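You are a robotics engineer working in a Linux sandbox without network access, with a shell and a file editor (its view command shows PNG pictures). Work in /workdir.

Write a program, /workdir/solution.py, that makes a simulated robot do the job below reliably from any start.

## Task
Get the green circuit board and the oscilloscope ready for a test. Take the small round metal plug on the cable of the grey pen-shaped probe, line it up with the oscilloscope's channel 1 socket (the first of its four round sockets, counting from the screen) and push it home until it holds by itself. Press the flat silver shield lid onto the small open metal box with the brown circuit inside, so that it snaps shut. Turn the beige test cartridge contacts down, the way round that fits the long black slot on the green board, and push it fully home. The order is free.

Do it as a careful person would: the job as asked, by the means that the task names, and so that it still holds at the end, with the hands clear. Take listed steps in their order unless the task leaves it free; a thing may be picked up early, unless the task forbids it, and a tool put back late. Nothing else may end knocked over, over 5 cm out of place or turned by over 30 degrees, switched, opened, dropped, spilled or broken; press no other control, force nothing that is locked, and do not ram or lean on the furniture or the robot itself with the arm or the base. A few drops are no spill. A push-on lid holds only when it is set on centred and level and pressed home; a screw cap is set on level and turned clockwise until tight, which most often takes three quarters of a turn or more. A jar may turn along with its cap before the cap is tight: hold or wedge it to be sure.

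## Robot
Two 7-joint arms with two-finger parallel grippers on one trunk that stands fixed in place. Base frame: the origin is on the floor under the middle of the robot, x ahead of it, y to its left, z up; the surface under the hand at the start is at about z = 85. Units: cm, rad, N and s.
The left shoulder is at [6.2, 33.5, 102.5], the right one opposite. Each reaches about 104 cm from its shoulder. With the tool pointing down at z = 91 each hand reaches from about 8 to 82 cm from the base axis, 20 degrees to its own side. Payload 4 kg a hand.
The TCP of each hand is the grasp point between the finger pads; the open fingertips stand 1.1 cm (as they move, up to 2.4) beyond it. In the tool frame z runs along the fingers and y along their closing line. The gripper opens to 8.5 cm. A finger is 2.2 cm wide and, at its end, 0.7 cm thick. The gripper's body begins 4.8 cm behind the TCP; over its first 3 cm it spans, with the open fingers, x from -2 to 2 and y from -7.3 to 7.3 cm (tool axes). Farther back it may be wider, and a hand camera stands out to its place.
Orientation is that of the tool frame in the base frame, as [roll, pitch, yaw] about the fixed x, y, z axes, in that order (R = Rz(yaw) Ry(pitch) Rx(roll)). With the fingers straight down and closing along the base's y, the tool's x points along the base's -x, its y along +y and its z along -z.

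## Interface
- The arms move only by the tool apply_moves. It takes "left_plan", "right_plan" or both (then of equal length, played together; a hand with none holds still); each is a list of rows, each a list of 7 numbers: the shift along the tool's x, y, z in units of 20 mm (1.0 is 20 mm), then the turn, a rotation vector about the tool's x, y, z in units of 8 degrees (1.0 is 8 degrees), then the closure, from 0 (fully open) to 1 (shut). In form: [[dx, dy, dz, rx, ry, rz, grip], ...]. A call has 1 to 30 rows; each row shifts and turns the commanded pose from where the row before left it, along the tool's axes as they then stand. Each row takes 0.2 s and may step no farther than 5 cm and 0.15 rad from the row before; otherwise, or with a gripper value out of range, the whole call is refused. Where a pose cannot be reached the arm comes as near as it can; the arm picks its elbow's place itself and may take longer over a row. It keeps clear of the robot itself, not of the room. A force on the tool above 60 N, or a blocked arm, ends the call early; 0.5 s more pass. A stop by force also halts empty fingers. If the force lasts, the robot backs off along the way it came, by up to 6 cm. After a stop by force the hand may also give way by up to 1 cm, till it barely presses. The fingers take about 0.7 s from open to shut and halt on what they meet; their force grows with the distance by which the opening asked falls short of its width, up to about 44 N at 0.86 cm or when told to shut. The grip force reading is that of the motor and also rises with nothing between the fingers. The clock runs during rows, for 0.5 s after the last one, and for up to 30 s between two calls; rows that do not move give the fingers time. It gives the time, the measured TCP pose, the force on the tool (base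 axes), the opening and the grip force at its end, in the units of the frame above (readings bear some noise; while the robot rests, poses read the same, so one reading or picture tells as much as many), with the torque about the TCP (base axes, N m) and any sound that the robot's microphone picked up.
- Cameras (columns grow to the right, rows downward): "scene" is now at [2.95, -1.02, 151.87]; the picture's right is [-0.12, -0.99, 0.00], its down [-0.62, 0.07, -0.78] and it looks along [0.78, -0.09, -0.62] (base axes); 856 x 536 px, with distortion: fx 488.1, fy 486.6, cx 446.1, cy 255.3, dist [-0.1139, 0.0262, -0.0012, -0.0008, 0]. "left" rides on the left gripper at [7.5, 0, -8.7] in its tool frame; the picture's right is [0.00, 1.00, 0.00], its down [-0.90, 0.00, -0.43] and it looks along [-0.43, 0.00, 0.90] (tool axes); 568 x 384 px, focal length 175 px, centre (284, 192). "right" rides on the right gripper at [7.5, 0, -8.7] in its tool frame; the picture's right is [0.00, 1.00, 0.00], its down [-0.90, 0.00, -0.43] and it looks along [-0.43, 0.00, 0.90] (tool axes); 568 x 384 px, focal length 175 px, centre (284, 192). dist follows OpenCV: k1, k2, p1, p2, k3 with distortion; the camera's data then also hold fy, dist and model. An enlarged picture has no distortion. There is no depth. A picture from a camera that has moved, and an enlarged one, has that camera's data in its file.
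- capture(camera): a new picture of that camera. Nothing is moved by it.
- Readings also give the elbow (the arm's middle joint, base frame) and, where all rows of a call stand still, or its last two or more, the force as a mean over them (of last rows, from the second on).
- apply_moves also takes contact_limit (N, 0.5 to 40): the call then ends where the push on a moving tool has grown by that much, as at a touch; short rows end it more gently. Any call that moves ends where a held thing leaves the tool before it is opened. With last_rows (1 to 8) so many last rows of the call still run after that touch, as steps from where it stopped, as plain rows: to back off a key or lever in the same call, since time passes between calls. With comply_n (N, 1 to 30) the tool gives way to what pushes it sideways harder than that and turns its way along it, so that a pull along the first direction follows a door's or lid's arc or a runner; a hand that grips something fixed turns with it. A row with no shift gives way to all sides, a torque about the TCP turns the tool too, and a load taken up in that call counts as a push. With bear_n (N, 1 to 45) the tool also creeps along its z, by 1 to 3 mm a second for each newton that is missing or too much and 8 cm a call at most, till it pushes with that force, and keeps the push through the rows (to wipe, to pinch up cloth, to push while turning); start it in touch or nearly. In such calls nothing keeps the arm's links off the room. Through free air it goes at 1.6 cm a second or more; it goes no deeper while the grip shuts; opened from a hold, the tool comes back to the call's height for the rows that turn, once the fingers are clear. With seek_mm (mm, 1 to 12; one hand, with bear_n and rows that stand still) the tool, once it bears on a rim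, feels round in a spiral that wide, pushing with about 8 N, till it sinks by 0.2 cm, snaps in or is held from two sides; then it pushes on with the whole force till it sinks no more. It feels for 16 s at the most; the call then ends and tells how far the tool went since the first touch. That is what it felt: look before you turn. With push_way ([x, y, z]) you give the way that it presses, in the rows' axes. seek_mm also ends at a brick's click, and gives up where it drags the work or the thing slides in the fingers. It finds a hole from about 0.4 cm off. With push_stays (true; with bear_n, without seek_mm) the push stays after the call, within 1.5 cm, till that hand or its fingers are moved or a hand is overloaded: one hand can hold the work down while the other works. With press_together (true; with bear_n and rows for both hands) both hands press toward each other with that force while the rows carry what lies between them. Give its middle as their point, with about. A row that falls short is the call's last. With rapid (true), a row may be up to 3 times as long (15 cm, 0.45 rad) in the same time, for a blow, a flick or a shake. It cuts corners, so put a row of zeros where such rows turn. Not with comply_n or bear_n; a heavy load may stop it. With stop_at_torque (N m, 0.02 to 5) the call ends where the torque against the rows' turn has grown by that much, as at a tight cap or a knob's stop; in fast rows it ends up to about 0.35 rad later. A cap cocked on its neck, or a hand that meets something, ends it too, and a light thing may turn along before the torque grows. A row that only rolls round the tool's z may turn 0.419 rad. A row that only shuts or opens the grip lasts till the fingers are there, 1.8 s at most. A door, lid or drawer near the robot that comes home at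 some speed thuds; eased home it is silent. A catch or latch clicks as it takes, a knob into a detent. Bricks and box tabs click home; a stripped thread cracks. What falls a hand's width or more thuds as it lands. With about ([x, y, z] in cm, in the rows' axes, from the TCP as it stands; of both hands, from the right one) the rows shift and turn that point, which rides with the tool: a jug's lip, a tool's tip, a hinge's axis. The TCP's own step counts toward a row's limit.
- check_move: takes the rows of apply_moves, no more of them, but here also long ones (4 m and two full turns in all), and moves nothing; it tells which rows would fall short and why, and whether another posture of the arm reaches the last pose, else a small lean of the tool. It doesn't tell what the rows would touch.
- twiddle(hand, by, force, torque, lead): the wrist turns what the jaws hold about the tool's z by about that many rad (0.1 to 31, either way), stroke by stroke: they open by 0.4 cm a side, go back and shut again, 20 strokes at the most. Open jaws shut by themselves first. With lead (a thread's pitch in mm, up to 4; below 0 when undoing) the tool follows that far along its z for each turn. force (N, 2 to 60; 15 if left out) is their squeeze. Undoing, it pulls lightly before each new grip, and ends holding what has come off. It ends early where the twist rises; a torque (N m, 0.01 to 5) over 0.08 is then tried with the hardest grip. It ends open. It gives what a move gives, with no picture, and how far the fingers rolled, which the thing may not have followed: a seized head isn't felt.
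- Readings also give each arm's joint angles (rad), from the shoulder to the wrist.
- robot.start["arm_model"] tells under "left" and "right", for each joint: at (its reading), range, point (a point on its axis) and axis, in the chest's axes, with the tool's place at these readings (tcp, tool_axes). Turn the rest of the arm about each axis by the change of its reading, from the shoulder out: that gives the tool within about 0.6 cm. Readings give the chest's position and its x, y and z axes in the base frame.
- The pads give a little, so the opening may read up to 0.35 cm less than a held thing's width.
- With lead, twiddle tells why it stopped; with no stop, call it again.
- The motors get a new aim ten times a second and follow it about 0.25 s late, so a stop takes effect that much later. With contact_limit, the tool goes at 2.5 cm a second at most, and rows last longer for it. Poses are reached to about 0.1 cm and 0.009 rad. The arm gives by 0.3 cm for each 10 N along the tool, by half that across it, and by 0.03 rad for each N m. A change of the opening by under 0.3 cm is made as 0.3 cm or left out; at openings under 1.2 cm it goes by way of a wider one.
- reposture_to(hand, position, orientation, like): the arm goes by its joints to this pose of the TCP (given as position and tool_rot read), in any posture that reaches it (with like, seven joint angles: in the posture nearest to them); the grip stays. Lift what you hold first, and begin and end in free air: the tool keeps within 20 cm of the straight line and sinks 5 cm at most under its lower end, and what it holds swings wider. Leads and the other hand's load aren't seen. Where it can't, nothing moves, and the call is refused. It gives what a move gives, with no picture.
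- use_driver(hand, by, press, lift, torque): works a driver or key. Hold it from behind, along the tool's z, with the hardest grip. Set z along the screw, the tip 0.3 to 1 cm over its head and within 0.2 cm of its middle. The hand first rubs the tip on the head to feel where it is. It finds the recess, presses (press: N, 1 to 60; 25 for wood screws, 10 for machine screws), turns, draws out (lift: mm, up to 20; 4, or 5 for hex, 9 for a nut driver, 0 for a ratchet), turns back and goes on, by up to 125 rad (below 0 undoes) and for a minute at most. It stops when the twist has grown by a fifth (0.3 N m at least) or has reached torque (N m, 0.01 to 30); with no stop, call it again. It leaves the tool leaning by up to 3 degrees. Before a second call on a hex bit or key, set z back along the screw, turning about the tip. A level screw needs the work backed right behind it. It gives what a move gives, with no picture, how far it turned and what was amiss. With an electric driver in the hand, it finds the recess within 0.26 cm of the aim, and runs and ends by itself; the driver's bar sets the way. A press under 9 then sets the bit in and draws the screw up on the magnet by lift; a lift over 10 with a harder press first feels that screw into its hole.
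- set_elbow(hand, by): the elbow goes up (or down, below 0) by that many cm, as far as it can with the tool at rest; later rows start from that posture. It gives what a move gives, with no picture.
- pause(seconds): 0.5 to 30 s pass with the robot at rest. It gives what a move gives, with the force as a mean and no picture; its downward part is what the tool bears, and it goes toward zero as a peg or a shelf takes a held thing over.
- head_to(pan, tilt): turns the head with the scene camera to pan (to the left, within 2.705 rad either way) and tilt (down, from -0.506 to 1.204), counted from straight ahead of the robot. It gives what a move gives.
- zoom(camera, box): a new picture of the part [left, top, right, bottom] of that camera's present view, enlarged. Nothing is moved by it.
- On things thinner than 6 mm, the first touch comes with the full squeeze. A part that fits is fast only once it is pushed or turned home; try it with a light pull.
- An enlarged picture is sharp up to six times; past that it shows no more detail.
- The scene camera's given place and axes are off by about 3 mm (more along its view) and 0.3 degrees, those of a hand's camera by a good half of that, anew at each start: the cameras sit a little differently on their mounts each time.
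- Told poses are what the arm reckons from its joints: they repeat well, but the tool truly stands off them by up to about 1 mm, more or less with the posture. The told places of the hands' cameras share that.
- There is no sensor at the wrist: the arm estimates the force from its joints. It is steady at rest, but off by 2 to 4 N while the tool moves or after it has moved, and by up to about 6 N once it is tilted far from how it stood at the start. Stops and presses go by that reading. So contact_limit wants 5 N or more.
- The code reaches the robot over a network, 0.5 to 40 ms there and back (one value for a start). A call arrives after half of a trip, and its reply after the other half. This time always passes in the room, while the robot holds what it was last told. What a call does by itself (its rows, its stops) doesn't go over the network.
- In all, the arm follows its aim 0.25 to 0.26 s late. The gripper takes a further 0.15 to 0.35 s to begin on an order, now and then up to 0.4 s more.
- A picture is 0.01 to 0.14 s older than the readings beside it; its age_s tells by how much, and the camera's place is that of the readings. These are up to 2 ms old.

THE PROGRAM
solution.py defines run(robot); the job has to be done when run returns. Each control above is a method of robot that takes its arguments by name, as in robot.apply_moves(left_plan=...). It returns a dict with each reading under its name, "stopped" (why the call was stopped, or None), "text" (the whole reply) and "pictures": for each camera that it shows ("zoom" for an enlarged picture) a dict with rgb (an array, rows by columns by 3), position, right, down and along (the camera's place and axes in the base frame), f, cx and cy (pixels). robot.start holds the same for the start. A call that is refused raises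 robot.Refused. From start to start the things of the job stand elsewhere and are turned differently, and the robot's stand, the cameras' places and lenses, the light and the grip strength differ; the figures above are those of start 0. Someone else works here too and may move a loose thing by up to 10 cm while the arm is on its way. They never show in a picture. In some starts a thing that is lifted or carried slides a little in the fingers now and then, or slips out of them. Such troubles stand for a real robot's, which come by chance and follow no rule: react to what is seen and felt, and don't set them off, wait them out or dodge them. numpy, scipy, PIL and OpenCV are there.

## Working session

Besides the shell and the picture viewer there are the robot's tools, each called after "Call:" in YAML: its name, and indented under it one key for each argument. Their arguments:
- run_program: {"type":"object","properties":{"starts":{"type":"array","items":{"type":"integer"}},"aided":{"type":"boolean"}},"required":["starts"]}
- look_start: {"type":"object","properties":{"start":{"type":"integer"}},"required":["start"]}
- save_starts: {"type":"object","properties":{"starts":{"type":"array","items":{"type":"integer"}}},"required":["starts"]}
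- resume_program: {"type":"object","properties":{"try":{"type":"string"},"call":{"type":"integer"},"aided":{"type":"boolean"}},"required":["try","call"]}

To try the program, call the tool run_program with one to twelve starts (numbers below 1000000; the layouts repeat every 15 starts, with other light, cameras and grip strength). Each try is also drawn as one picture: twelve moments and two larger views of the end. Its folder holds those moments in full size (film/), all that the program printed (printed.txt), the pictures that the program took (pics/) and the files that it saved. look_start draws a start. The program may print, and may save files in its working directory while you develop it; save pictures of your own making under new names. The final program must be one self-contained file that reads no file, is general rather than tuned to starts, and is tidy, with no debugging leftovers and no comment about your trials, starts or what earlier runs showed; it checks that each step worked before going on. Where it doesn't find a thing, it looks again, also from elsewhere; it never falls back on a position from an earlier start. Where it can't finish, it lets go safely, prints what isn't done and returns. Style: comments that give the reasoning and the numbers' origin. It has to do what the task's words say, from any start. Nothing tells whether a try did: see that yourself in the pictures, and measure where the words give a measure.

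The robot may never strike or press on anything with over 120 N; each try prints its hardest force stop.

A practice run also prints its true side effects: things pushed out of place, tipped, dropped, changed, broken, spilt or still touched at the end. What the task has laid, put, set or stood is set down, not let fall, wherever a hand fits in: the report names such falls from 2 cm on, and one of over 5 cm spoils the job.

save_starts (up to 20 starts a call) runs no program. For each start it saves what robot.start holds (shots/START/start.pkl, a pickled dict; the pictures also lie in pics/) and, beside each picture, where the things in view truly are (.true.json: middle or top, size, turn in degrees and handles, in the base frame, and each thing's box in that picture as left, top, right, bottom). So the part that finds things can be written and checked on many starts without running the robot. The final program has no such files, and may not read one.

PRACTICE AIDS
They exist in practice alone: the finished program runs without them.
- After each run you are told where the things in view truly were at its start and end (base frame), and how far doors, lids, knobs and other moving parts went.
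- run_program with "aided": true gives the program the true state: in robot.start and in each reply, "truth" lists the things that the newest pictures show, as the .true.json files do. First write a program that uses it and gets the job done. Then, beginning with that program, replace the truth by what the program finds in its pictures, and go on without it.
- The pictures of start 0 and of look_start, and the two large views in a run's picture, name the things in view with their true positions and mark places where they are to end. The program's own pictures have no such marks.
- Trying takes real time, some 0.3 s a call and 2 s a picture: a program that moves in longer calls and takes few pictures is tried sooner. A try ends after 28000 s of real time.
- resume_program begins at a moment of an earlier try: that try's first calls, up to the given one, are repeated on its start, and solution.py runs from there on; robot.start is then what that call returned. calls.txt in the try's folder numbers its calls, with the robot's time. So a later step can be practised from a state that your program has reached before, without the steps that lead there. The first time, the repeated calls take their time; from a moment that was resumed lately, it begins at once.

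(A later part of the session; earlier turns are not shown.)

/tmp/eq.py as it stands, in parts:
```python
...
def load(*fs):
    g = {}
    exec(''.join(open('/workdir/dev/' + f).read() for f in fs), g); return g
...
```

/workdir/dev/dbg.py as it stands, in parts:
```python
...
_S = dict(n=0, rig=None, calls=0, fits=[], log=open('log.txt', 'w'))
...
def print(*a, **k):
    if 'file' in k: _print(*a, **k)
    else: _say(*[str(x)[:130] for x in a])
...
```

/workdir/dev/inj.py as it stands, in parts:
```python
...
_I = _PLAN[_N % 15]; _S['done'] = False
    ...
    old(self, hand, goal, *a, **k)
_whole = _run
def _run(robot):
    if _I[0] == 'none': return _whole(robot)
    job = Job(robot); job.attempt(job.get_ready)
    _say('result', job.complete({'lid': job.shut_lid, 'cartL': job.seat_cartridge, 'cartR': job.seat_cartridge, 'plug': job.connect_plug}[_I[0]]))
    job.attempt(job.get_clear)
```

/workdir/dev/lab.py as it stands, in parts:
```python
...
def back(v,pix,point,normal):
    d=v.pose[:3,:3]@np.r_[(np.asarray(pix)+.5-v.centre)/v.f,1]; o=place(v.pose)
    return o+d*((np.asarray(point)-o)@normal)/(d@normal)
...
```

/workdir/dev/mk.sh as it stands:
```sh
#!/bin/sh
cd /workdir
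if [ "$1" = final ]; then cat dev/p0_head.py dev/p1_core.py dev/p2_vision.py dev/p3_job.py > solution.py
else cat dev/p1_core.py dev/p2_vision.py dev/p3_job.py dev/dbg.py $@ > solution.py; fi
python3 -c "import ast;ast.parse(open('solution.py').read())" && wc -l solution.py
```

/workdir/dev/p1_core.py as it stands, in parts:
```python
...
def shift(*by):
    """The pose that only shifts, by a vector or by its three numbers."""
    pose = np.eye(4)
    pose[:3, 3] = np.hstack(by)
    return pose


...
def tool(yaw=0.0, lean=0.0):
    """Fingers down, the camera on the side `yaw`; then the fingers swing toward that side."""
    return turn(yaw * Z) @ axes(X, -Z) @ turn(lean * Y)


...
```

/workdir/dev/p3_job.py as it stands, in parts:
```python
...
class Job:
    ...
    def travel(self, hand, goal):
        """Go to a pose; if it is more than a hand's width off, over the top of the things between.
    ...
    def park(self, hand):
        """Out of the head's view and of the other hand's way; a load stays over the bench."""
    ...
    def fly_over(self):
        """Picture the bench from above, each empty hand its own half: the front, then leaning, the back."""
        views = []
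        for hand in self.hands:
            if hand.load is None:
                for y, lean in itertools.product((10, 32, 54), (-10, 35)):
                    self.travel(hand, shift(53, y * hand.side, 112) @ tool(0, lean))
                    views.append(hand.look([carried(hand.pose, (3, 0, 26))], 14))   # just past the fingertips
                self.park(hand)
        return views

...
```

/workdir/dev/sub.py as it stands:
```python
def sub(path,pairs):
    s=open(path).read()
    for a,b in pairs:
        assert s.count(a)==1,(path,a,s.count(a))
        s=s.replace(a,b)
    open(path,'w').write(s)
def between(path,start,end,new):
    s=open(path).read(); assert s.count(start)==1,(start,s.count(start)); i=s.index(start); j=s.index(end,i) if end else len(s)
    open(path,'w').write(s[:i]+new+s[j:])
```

Call:
run_program:
  starts: [16,17,20,22,28,29]

```text
start 16: the program ran to its end; ended at 70 s after 48 calls; force stops 0; side effects: none; picture: runs/031_start16/film.png
truly, at the start (base frame, cm): probe plug middle [71.3, -54.0, 85.7], turned -90.0 degrees; oscilloscope middle [96.7, 7.8, 94.3], turned -90.0 degrees; modulator box middle [52.3, 31.7, 86.4], turned 60.0 degrees; circuit board middle [66.7, 5.6, 86.3], turned -90.0 degrees; scrap tin middle [48.5, -14.0, 87.0], turned -90.0 degrees; reset button middle [56.5, -1.7, 86.7], slid to -0.0 (shut 0.0, open 0.2); pulled capacitor middle [54.6, 16.8, 85.5], turned 105.0 degrees; board power switch middle [56.6, 13.3, 87.3], slid to 0.0 (shut 0.0, open 0.5); pulled capacitor middle [56.0, 19.9, 85.5], turned -56.0 degrees
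truly, at the end (base frame, cm): probe plug middle [71.3, -54.0, 85.7], turned -90.0 degrees; oscilloscope middle [96.7, 7.8, 94.3], turned -90.0 degrees; modulator box middle [52.3, 31.7, 86.4], turned 60.0 degrees; circuit board middle [66.7, 5.6, 86.3], turned -90.0 degrees; new carbon filter middle [34.0, -63.8, 85.6], turned 0.0 degrees; channel switch middle [50.2, 33.1, 86.5], slid to 0.0 (shut 0.0, open 0.4); pliers middle [58.1, -67.3, 85.8], turned 0.0 degrees; probe cable middle [58.8, -47.8, 85.2]; meter lead middle [56.0, 71.4, 85.4]; flux brush middle [59.8, -61.0, 86.0], turned 0.0 degrees
truly, parts that move: reset button slides from 0 (shut) to 2 (open) mm: -0 at the start, -0 to -0 on the way, -0 at the end; board power switch slides from 0 (shut) to 5 (open) mm: 0 at the start, 0 to 0 on the way, 0 at the end; channel switch slides from 0 (shut) to 4 (open) mm: 0 at the start, 0 to 0 on the way, 0 at the end; meter dial turns from 0 (shut) to 270 (open) degrees: 0 at the start, 0 to 0 on the way, 0 at the end; output button slides from 0 (shut) to 2 (open) mm: -0 at the start, -0 to -0 on the way, -0 at the end; voltage dial turns from 0 (shut) to 270 (open) degrees: 0 at the start, 0 to 0 on the way, 0 at the end; run stop button slides from 0 (shut) to 2 (open) mm: -0 at the start, -0 to -0 on the way, -0 at the end; alcohol spray trigger turns from 0 (shut) to 20 (open) degrees: -0 at the start, -0 to -0 on the way, -0 at the end
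 70.0 #48 lid 0.99 0.99 [-0.3 -0.6  0. ]
 70.0 #48 box 0.85 0.84 [-0.1 -0.4  0. ]
 70.0 #48 cartridge 0.92 0.91 [-0.7 -0.7  0. ]
 70.0 #48 slot 0.88 0.88 [-0.5 -0.4  0. ]
 70.0 #48 socket 0.73 0.32 None
 70.0 #48 plug 0.99 0.94 [-0.9 -0.3  0. ]

start 17: the program ran to its end; ended at 68 s after 48 calls; force stops 0; side effects: none; picture: runs/031_start17/film.png
truly, at the start (base frame, cm): probe plug middle [71.3, -59.0, 85.7], turned -90.0 degrees; oscilloscope middle [96.7, 2.8, 94.3], turned -90.0 degrees; modulator box middle [63.5, 29.4, 86.4], turned -178.0 degrees; circuit board middle [66.7, 0.6, 86.3], turned -90.0 degrees; scrap tin middle [48.5, -19.0, 87.0], turned -90.0 degrees; reset button middle [56.5, -6.7, 86.7], slid to -0.0 (shut 0.0, open 0.2); board power switch middle [56.6, 8.3, 87.3], slid to 0.0 (shut 0.0, open 0.5)
truly, at the end (base frame, cm): probe plug middle [71.3, -59.0, 85.7], turned -90.0 degrees; oscilloscope middle [96.7, 2.8, 94.3], turned -90.0 degrees; modulator box middle [63.5, 29.4, 86.4], turned -178.0 degrees; circuit board middle [66.7, 0.6, 86.3], turned -90.0 degrees; new carbon filter middle [34.0, -68.8, 85.6], turned 0.0 degrees; meter lead middle [56.0, 66.4, 85.4]; probe cable middle [58.8, -52.8, 85.2]; meter lead plug middle [59.8, 71.9, 88.9], turned -90.0 degrees; pliers middle [58.1, -72.3, 85.8], turned 0.0 degrees
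truly, parts that move: reset button slides from 0 (shut) to 2 (open) mm: -0 at the start, -0 to -0 on the way, -0 at the end; board power switch slides from 0 (shut) to 5 (open) mm: 0 at the start, 0 to 0 on the way, 0 at the end; channel switch slides from 0 (shut) to 4 (open) mm: 0 at the start, 0 to 0 on the way, 0 at the end; meter dial turns from 0 (shut) to 270 (open) degrees: 0 at the start, 0 to 0 on the way, 0 at the end; voltage dial turns from 0 (shut) to 270 (open) degrees: 0 at the start, 0 to 0 on the way, 0 at the end; output button slides from 0 (shut) to 2 (open) mm: -0 at the start, -0 to -0 on the way, -0 at the end; power supply switch turns from 0 (shut) to 24 (open) degrees: -0 at the start, -0 to -0 on the way, -0 at the end; run stop button slides from 0 (shut) to 2 (open) mm: -0 at the start, -0 to -0 on the way, -0 at the end
 67.8 #48 lid 0.98 1.00 [0.3 0.6 0. ]
 67.8 #48 box 0.83 0.86 [0.3 0.6 0. ]
 67.8 #48 cartridge 0.91 0.92 [0.3 0.6 0. ]
 67.8 #48 slot 0.88 0.90 [0.3 0.3 0. ]
 67.8 #48 socket 0.82 0.25 None
 67.8 #48 plug 0.99 0.97 [ 0.6 -0.2  2. ]

start 20: the program ran to its end; ended at 68 s after 48 calls; force stops 0; side effects: none; picture: runs/031_start20/film.png
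truly, at the start (base frame, cm): probe plug middle [71.3, -59.0, 85.7], turned -90.0 degrees; oscilloscope middle [96.7, 2.8, 94.3], turned -90.0 degrees; modulator box middle [64.0, 28.6, 86.4], turned 46.0 degrees; circuit board middle [66.7, 0.6, 86.3], turned -90.0 degrees; scrap tin middle [48.5, -19.0, 87.0], turned -90.0 degrees
truly, at the end (base frame, cm): probe plug middle [71.3, -59.0, 85.7], turned -90.0 degrees; oscilloscope middle [96.7, 2.8, 94.3], turned -90.0 degrees; modulator box middle [64.0, 28.6, 86.4], turned 46.0 degrees; circuit board middle [66.7, 0.6, 86.3], turned -90.0 degrees; new carbon filter middle [34.0, -68.8, 85.6], turned 0.0 degrees; meter lead middle [56.0, 66.4, 85.4]; probe cable middle [58.8, -52.8, 85.2]; meter lead plug middle [59.8, 71.9, 88.9], turned -90.0 degrees; pliers middle [58.1, -72.3, 85.8], turned 0.0 degrees
truly, parts that move: board power switch slides from 0 (shut) to 5 (open) mm: 0 at the start, 0 to 0 on the way, 0 at the end; reset button slides from 0 (shut) to 2 (open) mm: -0 at the start, -0 to -0 on the way, -0 at the end; channel switch slides from 0 (shut) to 4 (open) mm: 0 at the start, 0 to 0 on the way, 0 at the end; meter dial turns from 0 (shut) to 270 (open) degrees: 0 at the start, 0 to 0 on the way, 0 at the end; voltage dial turns from 0 (shut) to 270 (open) degrees: 0 at the start, 0 to 0 on the way, 0 at the end; output button slides from 0 (shut) to 2 (open) mm: -0 at the start, -0 to -0 on the way, -0 at the end; power supply switch turns from 0 (shut) to 24 (open) degrees: -0 at the start, -0 to -0 on the way, -0 at the end; run stop button slides from 0 (shut) to 2 (open) mm: -0 at the start, -0 to -0 on the way, -0 at the end
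 67.9 #48 lid 0.98 0.99 [0.3 0.2 0. ]
 67.9 #48 box 0.85 0.89 [0.4 0.2 0. ]
 67.9 #48 cartridge 0.91 0.93 [0.4 0.3 0. ]
 67.9 #48 slot 0.86 0.89 [0.3 0.  0. ]
 67.9 #48 socket 0.88 0.24 None
 67.9 #48 plug 0.98 0.97 [ 0.5 -0.3  0. ]

start 22: the program ran to its end; ended at 71 s after 48 calls; force stops 0; side effects: none; picture: runs/031_start22/film.png
truly, at the start (base frame, cm): probe plug middle [71.3, -54.0, 85.7], turned -90.0 degrees; oscilloscope middle [96.6, 7.8, 94.3], turned -90.0 degrees; modulator box middle [51.4, 37.1, 86.4], turned -51.0 degrees; circuit board middle [66.7, 5.6, 86.3], turned -90.0 degrees; scrap tin middle [48.5, -14.0, 87.0], turned -90.0 degrees; board power switch middle [56.6, 13.3, 87.3], slid to 0.0 (shut 0.0, open 0.5)
truly, at the end (base frame, cm): probe plug middle [71.3, -54.0, 85.7], turned -90.0 degrees; oscilloscope middle [96.6, 7.8, 94.3], turned -90.0 degrees; modulator box middle [51.4, 37.1, 86.4], turned -51.0 degrees; circuit board middle [66.7, 5.6, 86.3], turned -90.0 degrees; new carbon filter middle [34.0, -63.8, 85.6], turned 0.0 degrees; pliers middle [58.1, -67.3, 85.8], turned 0.0 degrees; probe cable middle [58.9, -47.8, 85.2]; meter lead middle [56.0, 71.4, 85.4]; flux brush middle [59.8, -61.0, 86.0], turned 0.0 degrees
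truly, parts that move: board power switch slides from 0 (shut) to 5 (open) mm: 0 at the start, 0 to 0 on the way, 0 at the end; channel switch slides from 0 (shut) to 4 (open) mm: 0 at the start, 0 to 0 on the way, 0 at the end; volts knob turns from 0 (shut) to 270 (open) degrees: 0 at the start, 0 to 0 on the way, 0 at the end; reset button slides from 0 (shut) to 2 (open) mm: -0 at the start, -0 to -0 on the way, -0 at the end; meter dial turns from 0 (shut) to 270 (open) degrees: 0 at the start, 0 to 0 on the way, 0 at the end; output button slides from 0 (shut) to 2 (open) mm: -0 at the start, -0 to -0 on the way, -0 at the end; voltage dial turns from 0 (shut) to 270 (open) degrees: 0 at the start, 0 to 0 on the way, 0 at the end; trigger level knob turns from 0 (shut) to 270 (open) degrees: 135 at the start, 135 to 135 on the way, 135 at the end
 70.6 #48 lid 0.98 0.99 [-0.6 -0.2  0. ]
 70.6 #48 box 0.83 0.85 [-0.5 -0.3  2. ]
 70.6 #48 cartridge 0.91 0.93 [-0.8 -0.4  0. ]
 70.6 #48 slot 0.86 0.87 [-0.4 -0.1  0. ]
 70.6 #48 socket 0.90 0.26 None
 70.6 #48 plug 0.98 0.96 [-0.2  0.1  0. ]

start 28: the program ran to its end; ended at 70 s after 48 calls; force stops 0; side effects: none; picture: runs/031_start28/film.png
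truly, at the start (base frame, cm): probe plug middle [71.3, -54.0, 85.7], turned -90.0 degrees; oscilloscope middle [96.7, 7.8, 94.3], turned -90.0 degrees; modulator box middle [59.2, 32.5, 86.4], turned -175.0 degrees; circuit board middle [71.4, 6.0, 86.3], turned 2.0 degrees; scrap tin middle [48.5, -14.0, 87.0], turned -90.0 degrees; power connector middle [51.0, 14.4, 86.2], turned -166.0 degrees
truly, at the end (base frame, cm): probe plug middle [71.3, -54.0, 85.7], turned -90.0 degrees; oscilloscope middle [96.7, 7.8, 94.3], turned -90.0 degrees; modulator box middle [59.2, 32.5, 86.4], turned -175.0 degrees; circuit board middle [71.4, 6.0, 86.3], turned 2.0 degrees; new carbon filter middle [34.0, -63.8, 85.6], turned 0.0 degrees; pliers middle [58.1, -67.3, 85.8], turned 0.0 degrees; probe cable middle [58.8, -47.8, 85.2]; meter lead middle [56.0, 71.4, 85.4]; flux brush middle [59.8, -61.0, 86.0], turned 0.0 degrees
truly, parts that move: auto button slides from 0 (shut) to 2 (open) mm: -0 at the start, -0 to -0 on the way, -0 at the end; volts knob turns from 0 (shut) to 270 (open) degrees: 0 at the start, 0 to 0 on the way, 0 at the end; board power switch slides from 0 (shut) to 5 (open) mm: 0 at the start, 0 to 0 on the way, 0 at the end; channel switch slides from 0 (shut) to 4 (open) mm: 0 at the start, 0 to 0 on the way, 0 at the end; meter dial turns from 0 (shut) to 270 (open) degrees: 0 at the start, 0 to 0 on the way, 0 at the end; output button slides from 0 (shut) to 2 (open) mm: -0 at the start, -0 to -0 on the way, -0 at the end; voltage dial turns from 0 (shut) to 270 (open) degrees: 0 at the start, 0 to 0 on the way, 0 at the end; run stop button slides from 0 (shut) to 2 (open) mm: -0 at the start, -0 to -0 on the way, -0 at the end
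 69.6 #48 lid 0.99 1.00 [0.2 0.3 0. ]
 69.6 #48 box 0.83 0.89 [0.2 0.2 0. ]
 69.6 #48 cartridge 0.90 0.94 [0.2 0.3 0. ]
 69.6 #48 slot 0.87 0.85 [0.2 0.1 0. ]
 69.6 #48 socket 0.82 0.25 None
 69.6 #48 plug 0.99 0.98 [ 0.1 -0.1  2. ]

start 29: the program ran to its end; ended at 69 s after 48 calls; force stops 0; side effects: none; picture: runs/031_start29/film.png
truly, at the start (base frame, cm): probe plug middle [71.3, -54.0, 85.7], turned -90.0 degrees; oscilloscope middle [96.7, 7.8, 94.3], turned -90.0 degrees; modulator box middle [60.0, 27.6, 86.4], turned -25.0 degrees; circuit board middle [69.1, 4.2, 86.3], turned -86.0 degrees; scrap tin middle [48.5, -14.0, 87.0], turned -90.0 degrees; reset button middle [59.4, -3.8, 86.7], slid to -0.0 (shut 0.0, open 0.2); board power switch middle [58.5, 11.2, 87.3], slid to 0.0 (shut 0.0, open 0.5)
truly, at the end (base frame, cm): probe plug middle [71.3, -54.0, 85.7], turned -90.0 degrees; oscilloscope middle [96.7, 7.8, 94.3], turned -90.0 degrees; modulator box middle [60.0, 27.6, 86.4], turned -25.0 degrees; circuit board middle [69.1, 4.2, 86.3], turned -86.0 degrees; new carbon filter middle [34.0, -63.8, 85.6], turned 0.0 degrees; pliers middle [58.1, -67.3, 85.8], turned 0.0 degrees; probe cable middle [58.8, -47.8, 85.2]; meter lead middle [56.0, 71.4, 85.4]; flux brush middle [59.8, -61.0, 86.0], turned 0.0 degrees
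truly, parts that move: reset button slides from 0 (shut) to 2 (open) mm: -0 at the start, -0 to -0 on the way, -0 at the end; board power switch slides from 0 (shut) to 5 (open) mm: 0 at the start, 0 to 0 on the way, 0 at the end; channel switch slides from 0 (shut) to 4 (open) mm: 0 at the start, 0 to 0 on the way, 0 at the end; meter dial turns from 0 (shut) to 270 (open) degrees: 0 at the start, 0 to 0 on the way, 0 at the end; output button slides from 0 (shut) to 2 (open) mm: -0 at the start, -0 to -0 on the way, -0 at the end; voltage dial turns from 0 (shut) to 270 (open) degrees: 0 at the start, 0 to 0 on the way, 0 at the end; trigger level knob turns from 0 (shut) to 270 (open) degrees: 135 at the start, 135 to 135 on the way, 135 at the end; timebase knob turns from 0 (shut) to 270 (open) degrees: 0 at the start, 0 to 0 on the way, 0 at the end
 69.3 #48 lid 0.99 1.00 [ 0.2 -0.3  0. ]
 69.3 #48 box 0.85 0.90 [ 0.  -0.3  4. ]
 69.3 #48 cartridge 0.92 0.93 [ 0.2 -0.3  0. ]
 69.3 #48 slot 0.87 0.86 [ 0.  -0.3 -2. ]
 69.3 #48 socket 0.87 0.25 None
 69.3 #48 plug 0.99 0.98 [ 0.  -0.4  0. ]
```

```bash
cd /workdir; python3 - <<'EOF'
import pickle, numpy as np, cv2
v = pickle.load(open('runs/031_start20/fly.pkl', 'rb'))
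t = [cv2.resize(d['rgb'], (426, 288), interpolation=cv2.INTER_AREA) for d in v]
rows = [np.hstack([t[i] for i in r]) for r in ((5, 3, 1), (4, 2, 0), (7, 9, 11), (6, 8, 10))]
cv2.imwrite('view/m.png', np.vstack(rows)[..., ::-1])
for d in v: print(d['pose'][:3, 3].round(1), round(d['f']))
EOF
```

```text
[ 61.8  10.1 119.3] 454
[ 54.2  10.2 123.4] 454
[ 61.7  32.1 119.3] 454
[ 54.2  32.1 123.3] 454
[ 61.8  54.1 119.2] 454
[ 54.1  54.  123.3] 454
[ 61.8 -10.1 119.3] 454
[ 54.  -10.  123.4] 454
[ 61.7 -32.1 119.4] 454
[ 54.  -31.9 123.4] 454
[ 61.7 -53.9 119.2] 454
[ 54.  -53.9 123.3] 454
```

View /workdir/view/m.png

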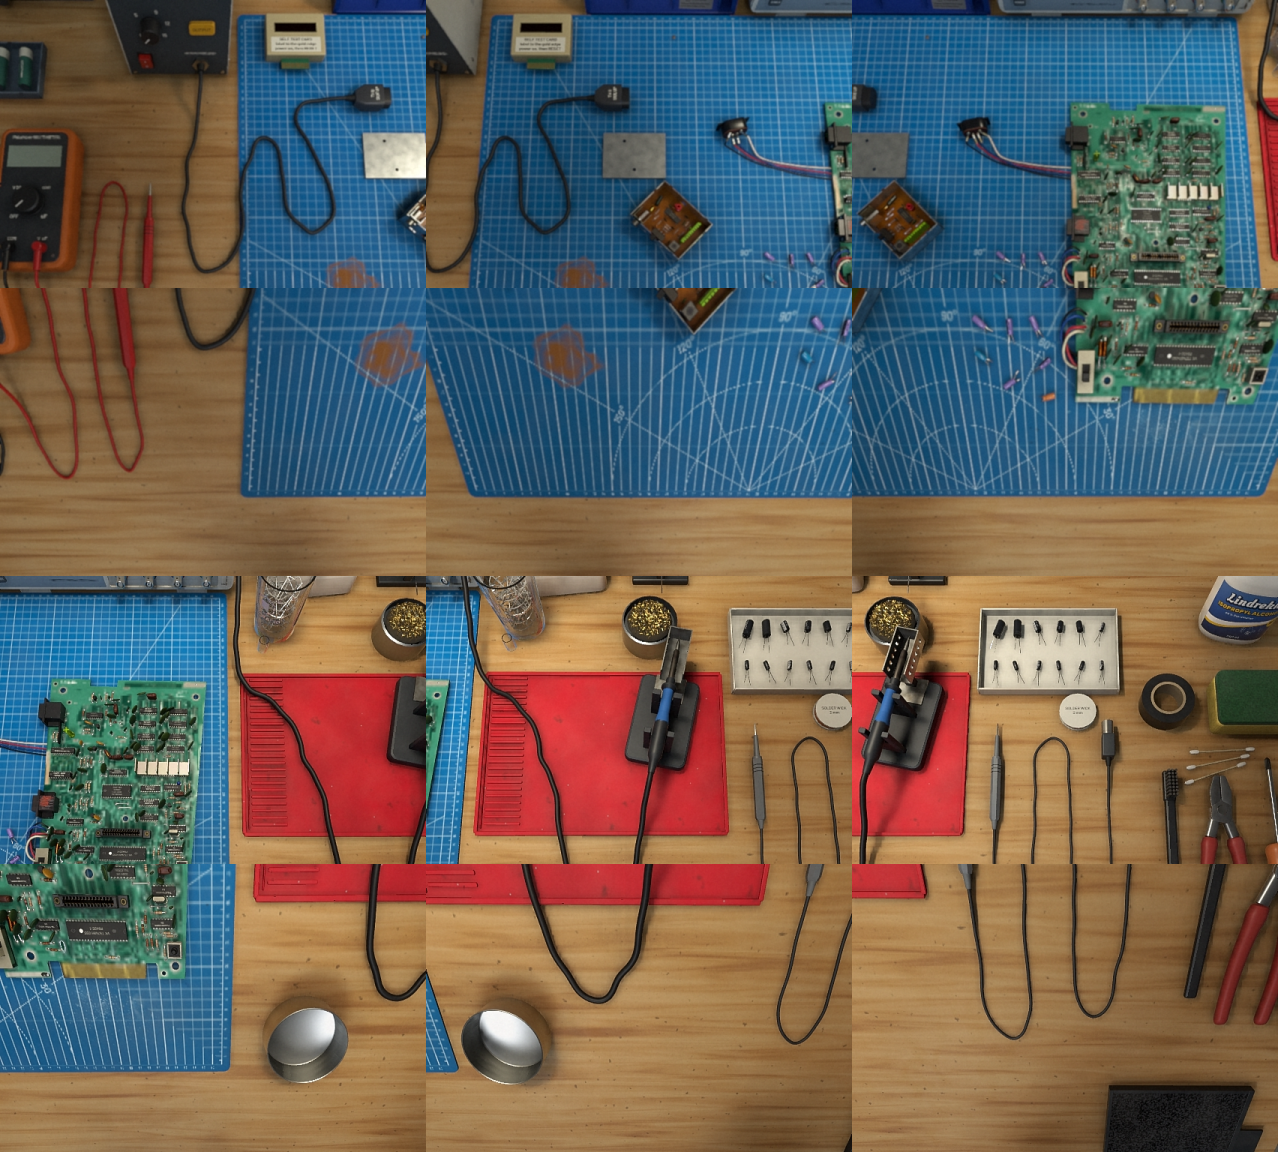

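```bash
cd /workdir; python3 - <<'EOF'
exec(open('dev/sub.py').read())
sub('dev/p3_job.py', [('''each empty hand its own half: the front, then leaning, the back."""''', '''each empty hand its own half, in three rows from front to back."""'''),
("""                for y, lean in itertools.product((10, 32, 54), (-10, 35)):
                    self.travel(hand, shift(53, y * hand.side, 112) @ tool(0, lean))
""", """                for y, (x, lean) in itertools.product((12, 46), ((53, -10), (58, 20), (63, 45))):
                    self.travel(hand, shift(x, y * hand.side, 112) @ tool(0, lean))
""")])
s = open('dev/inj.py').read()
s = s.replace("_whole = _run\ndef _run(robot):\n    if _I[0] == 'none': return _whole(robot)\n", """_whole = _run
def _run(robot):
    if _N % 15 in (0, 4):
        Job.survey = lambda self: ([self.park(h) for h in self.hands], [])[1]
        _S['done'] = True
        return _whole(robot)
""")
open('dev/inj5.py', 'w').write(s)
EOF
sh dev/mk.sh dev/inj5.py
```

```text
1525 solution.py
```

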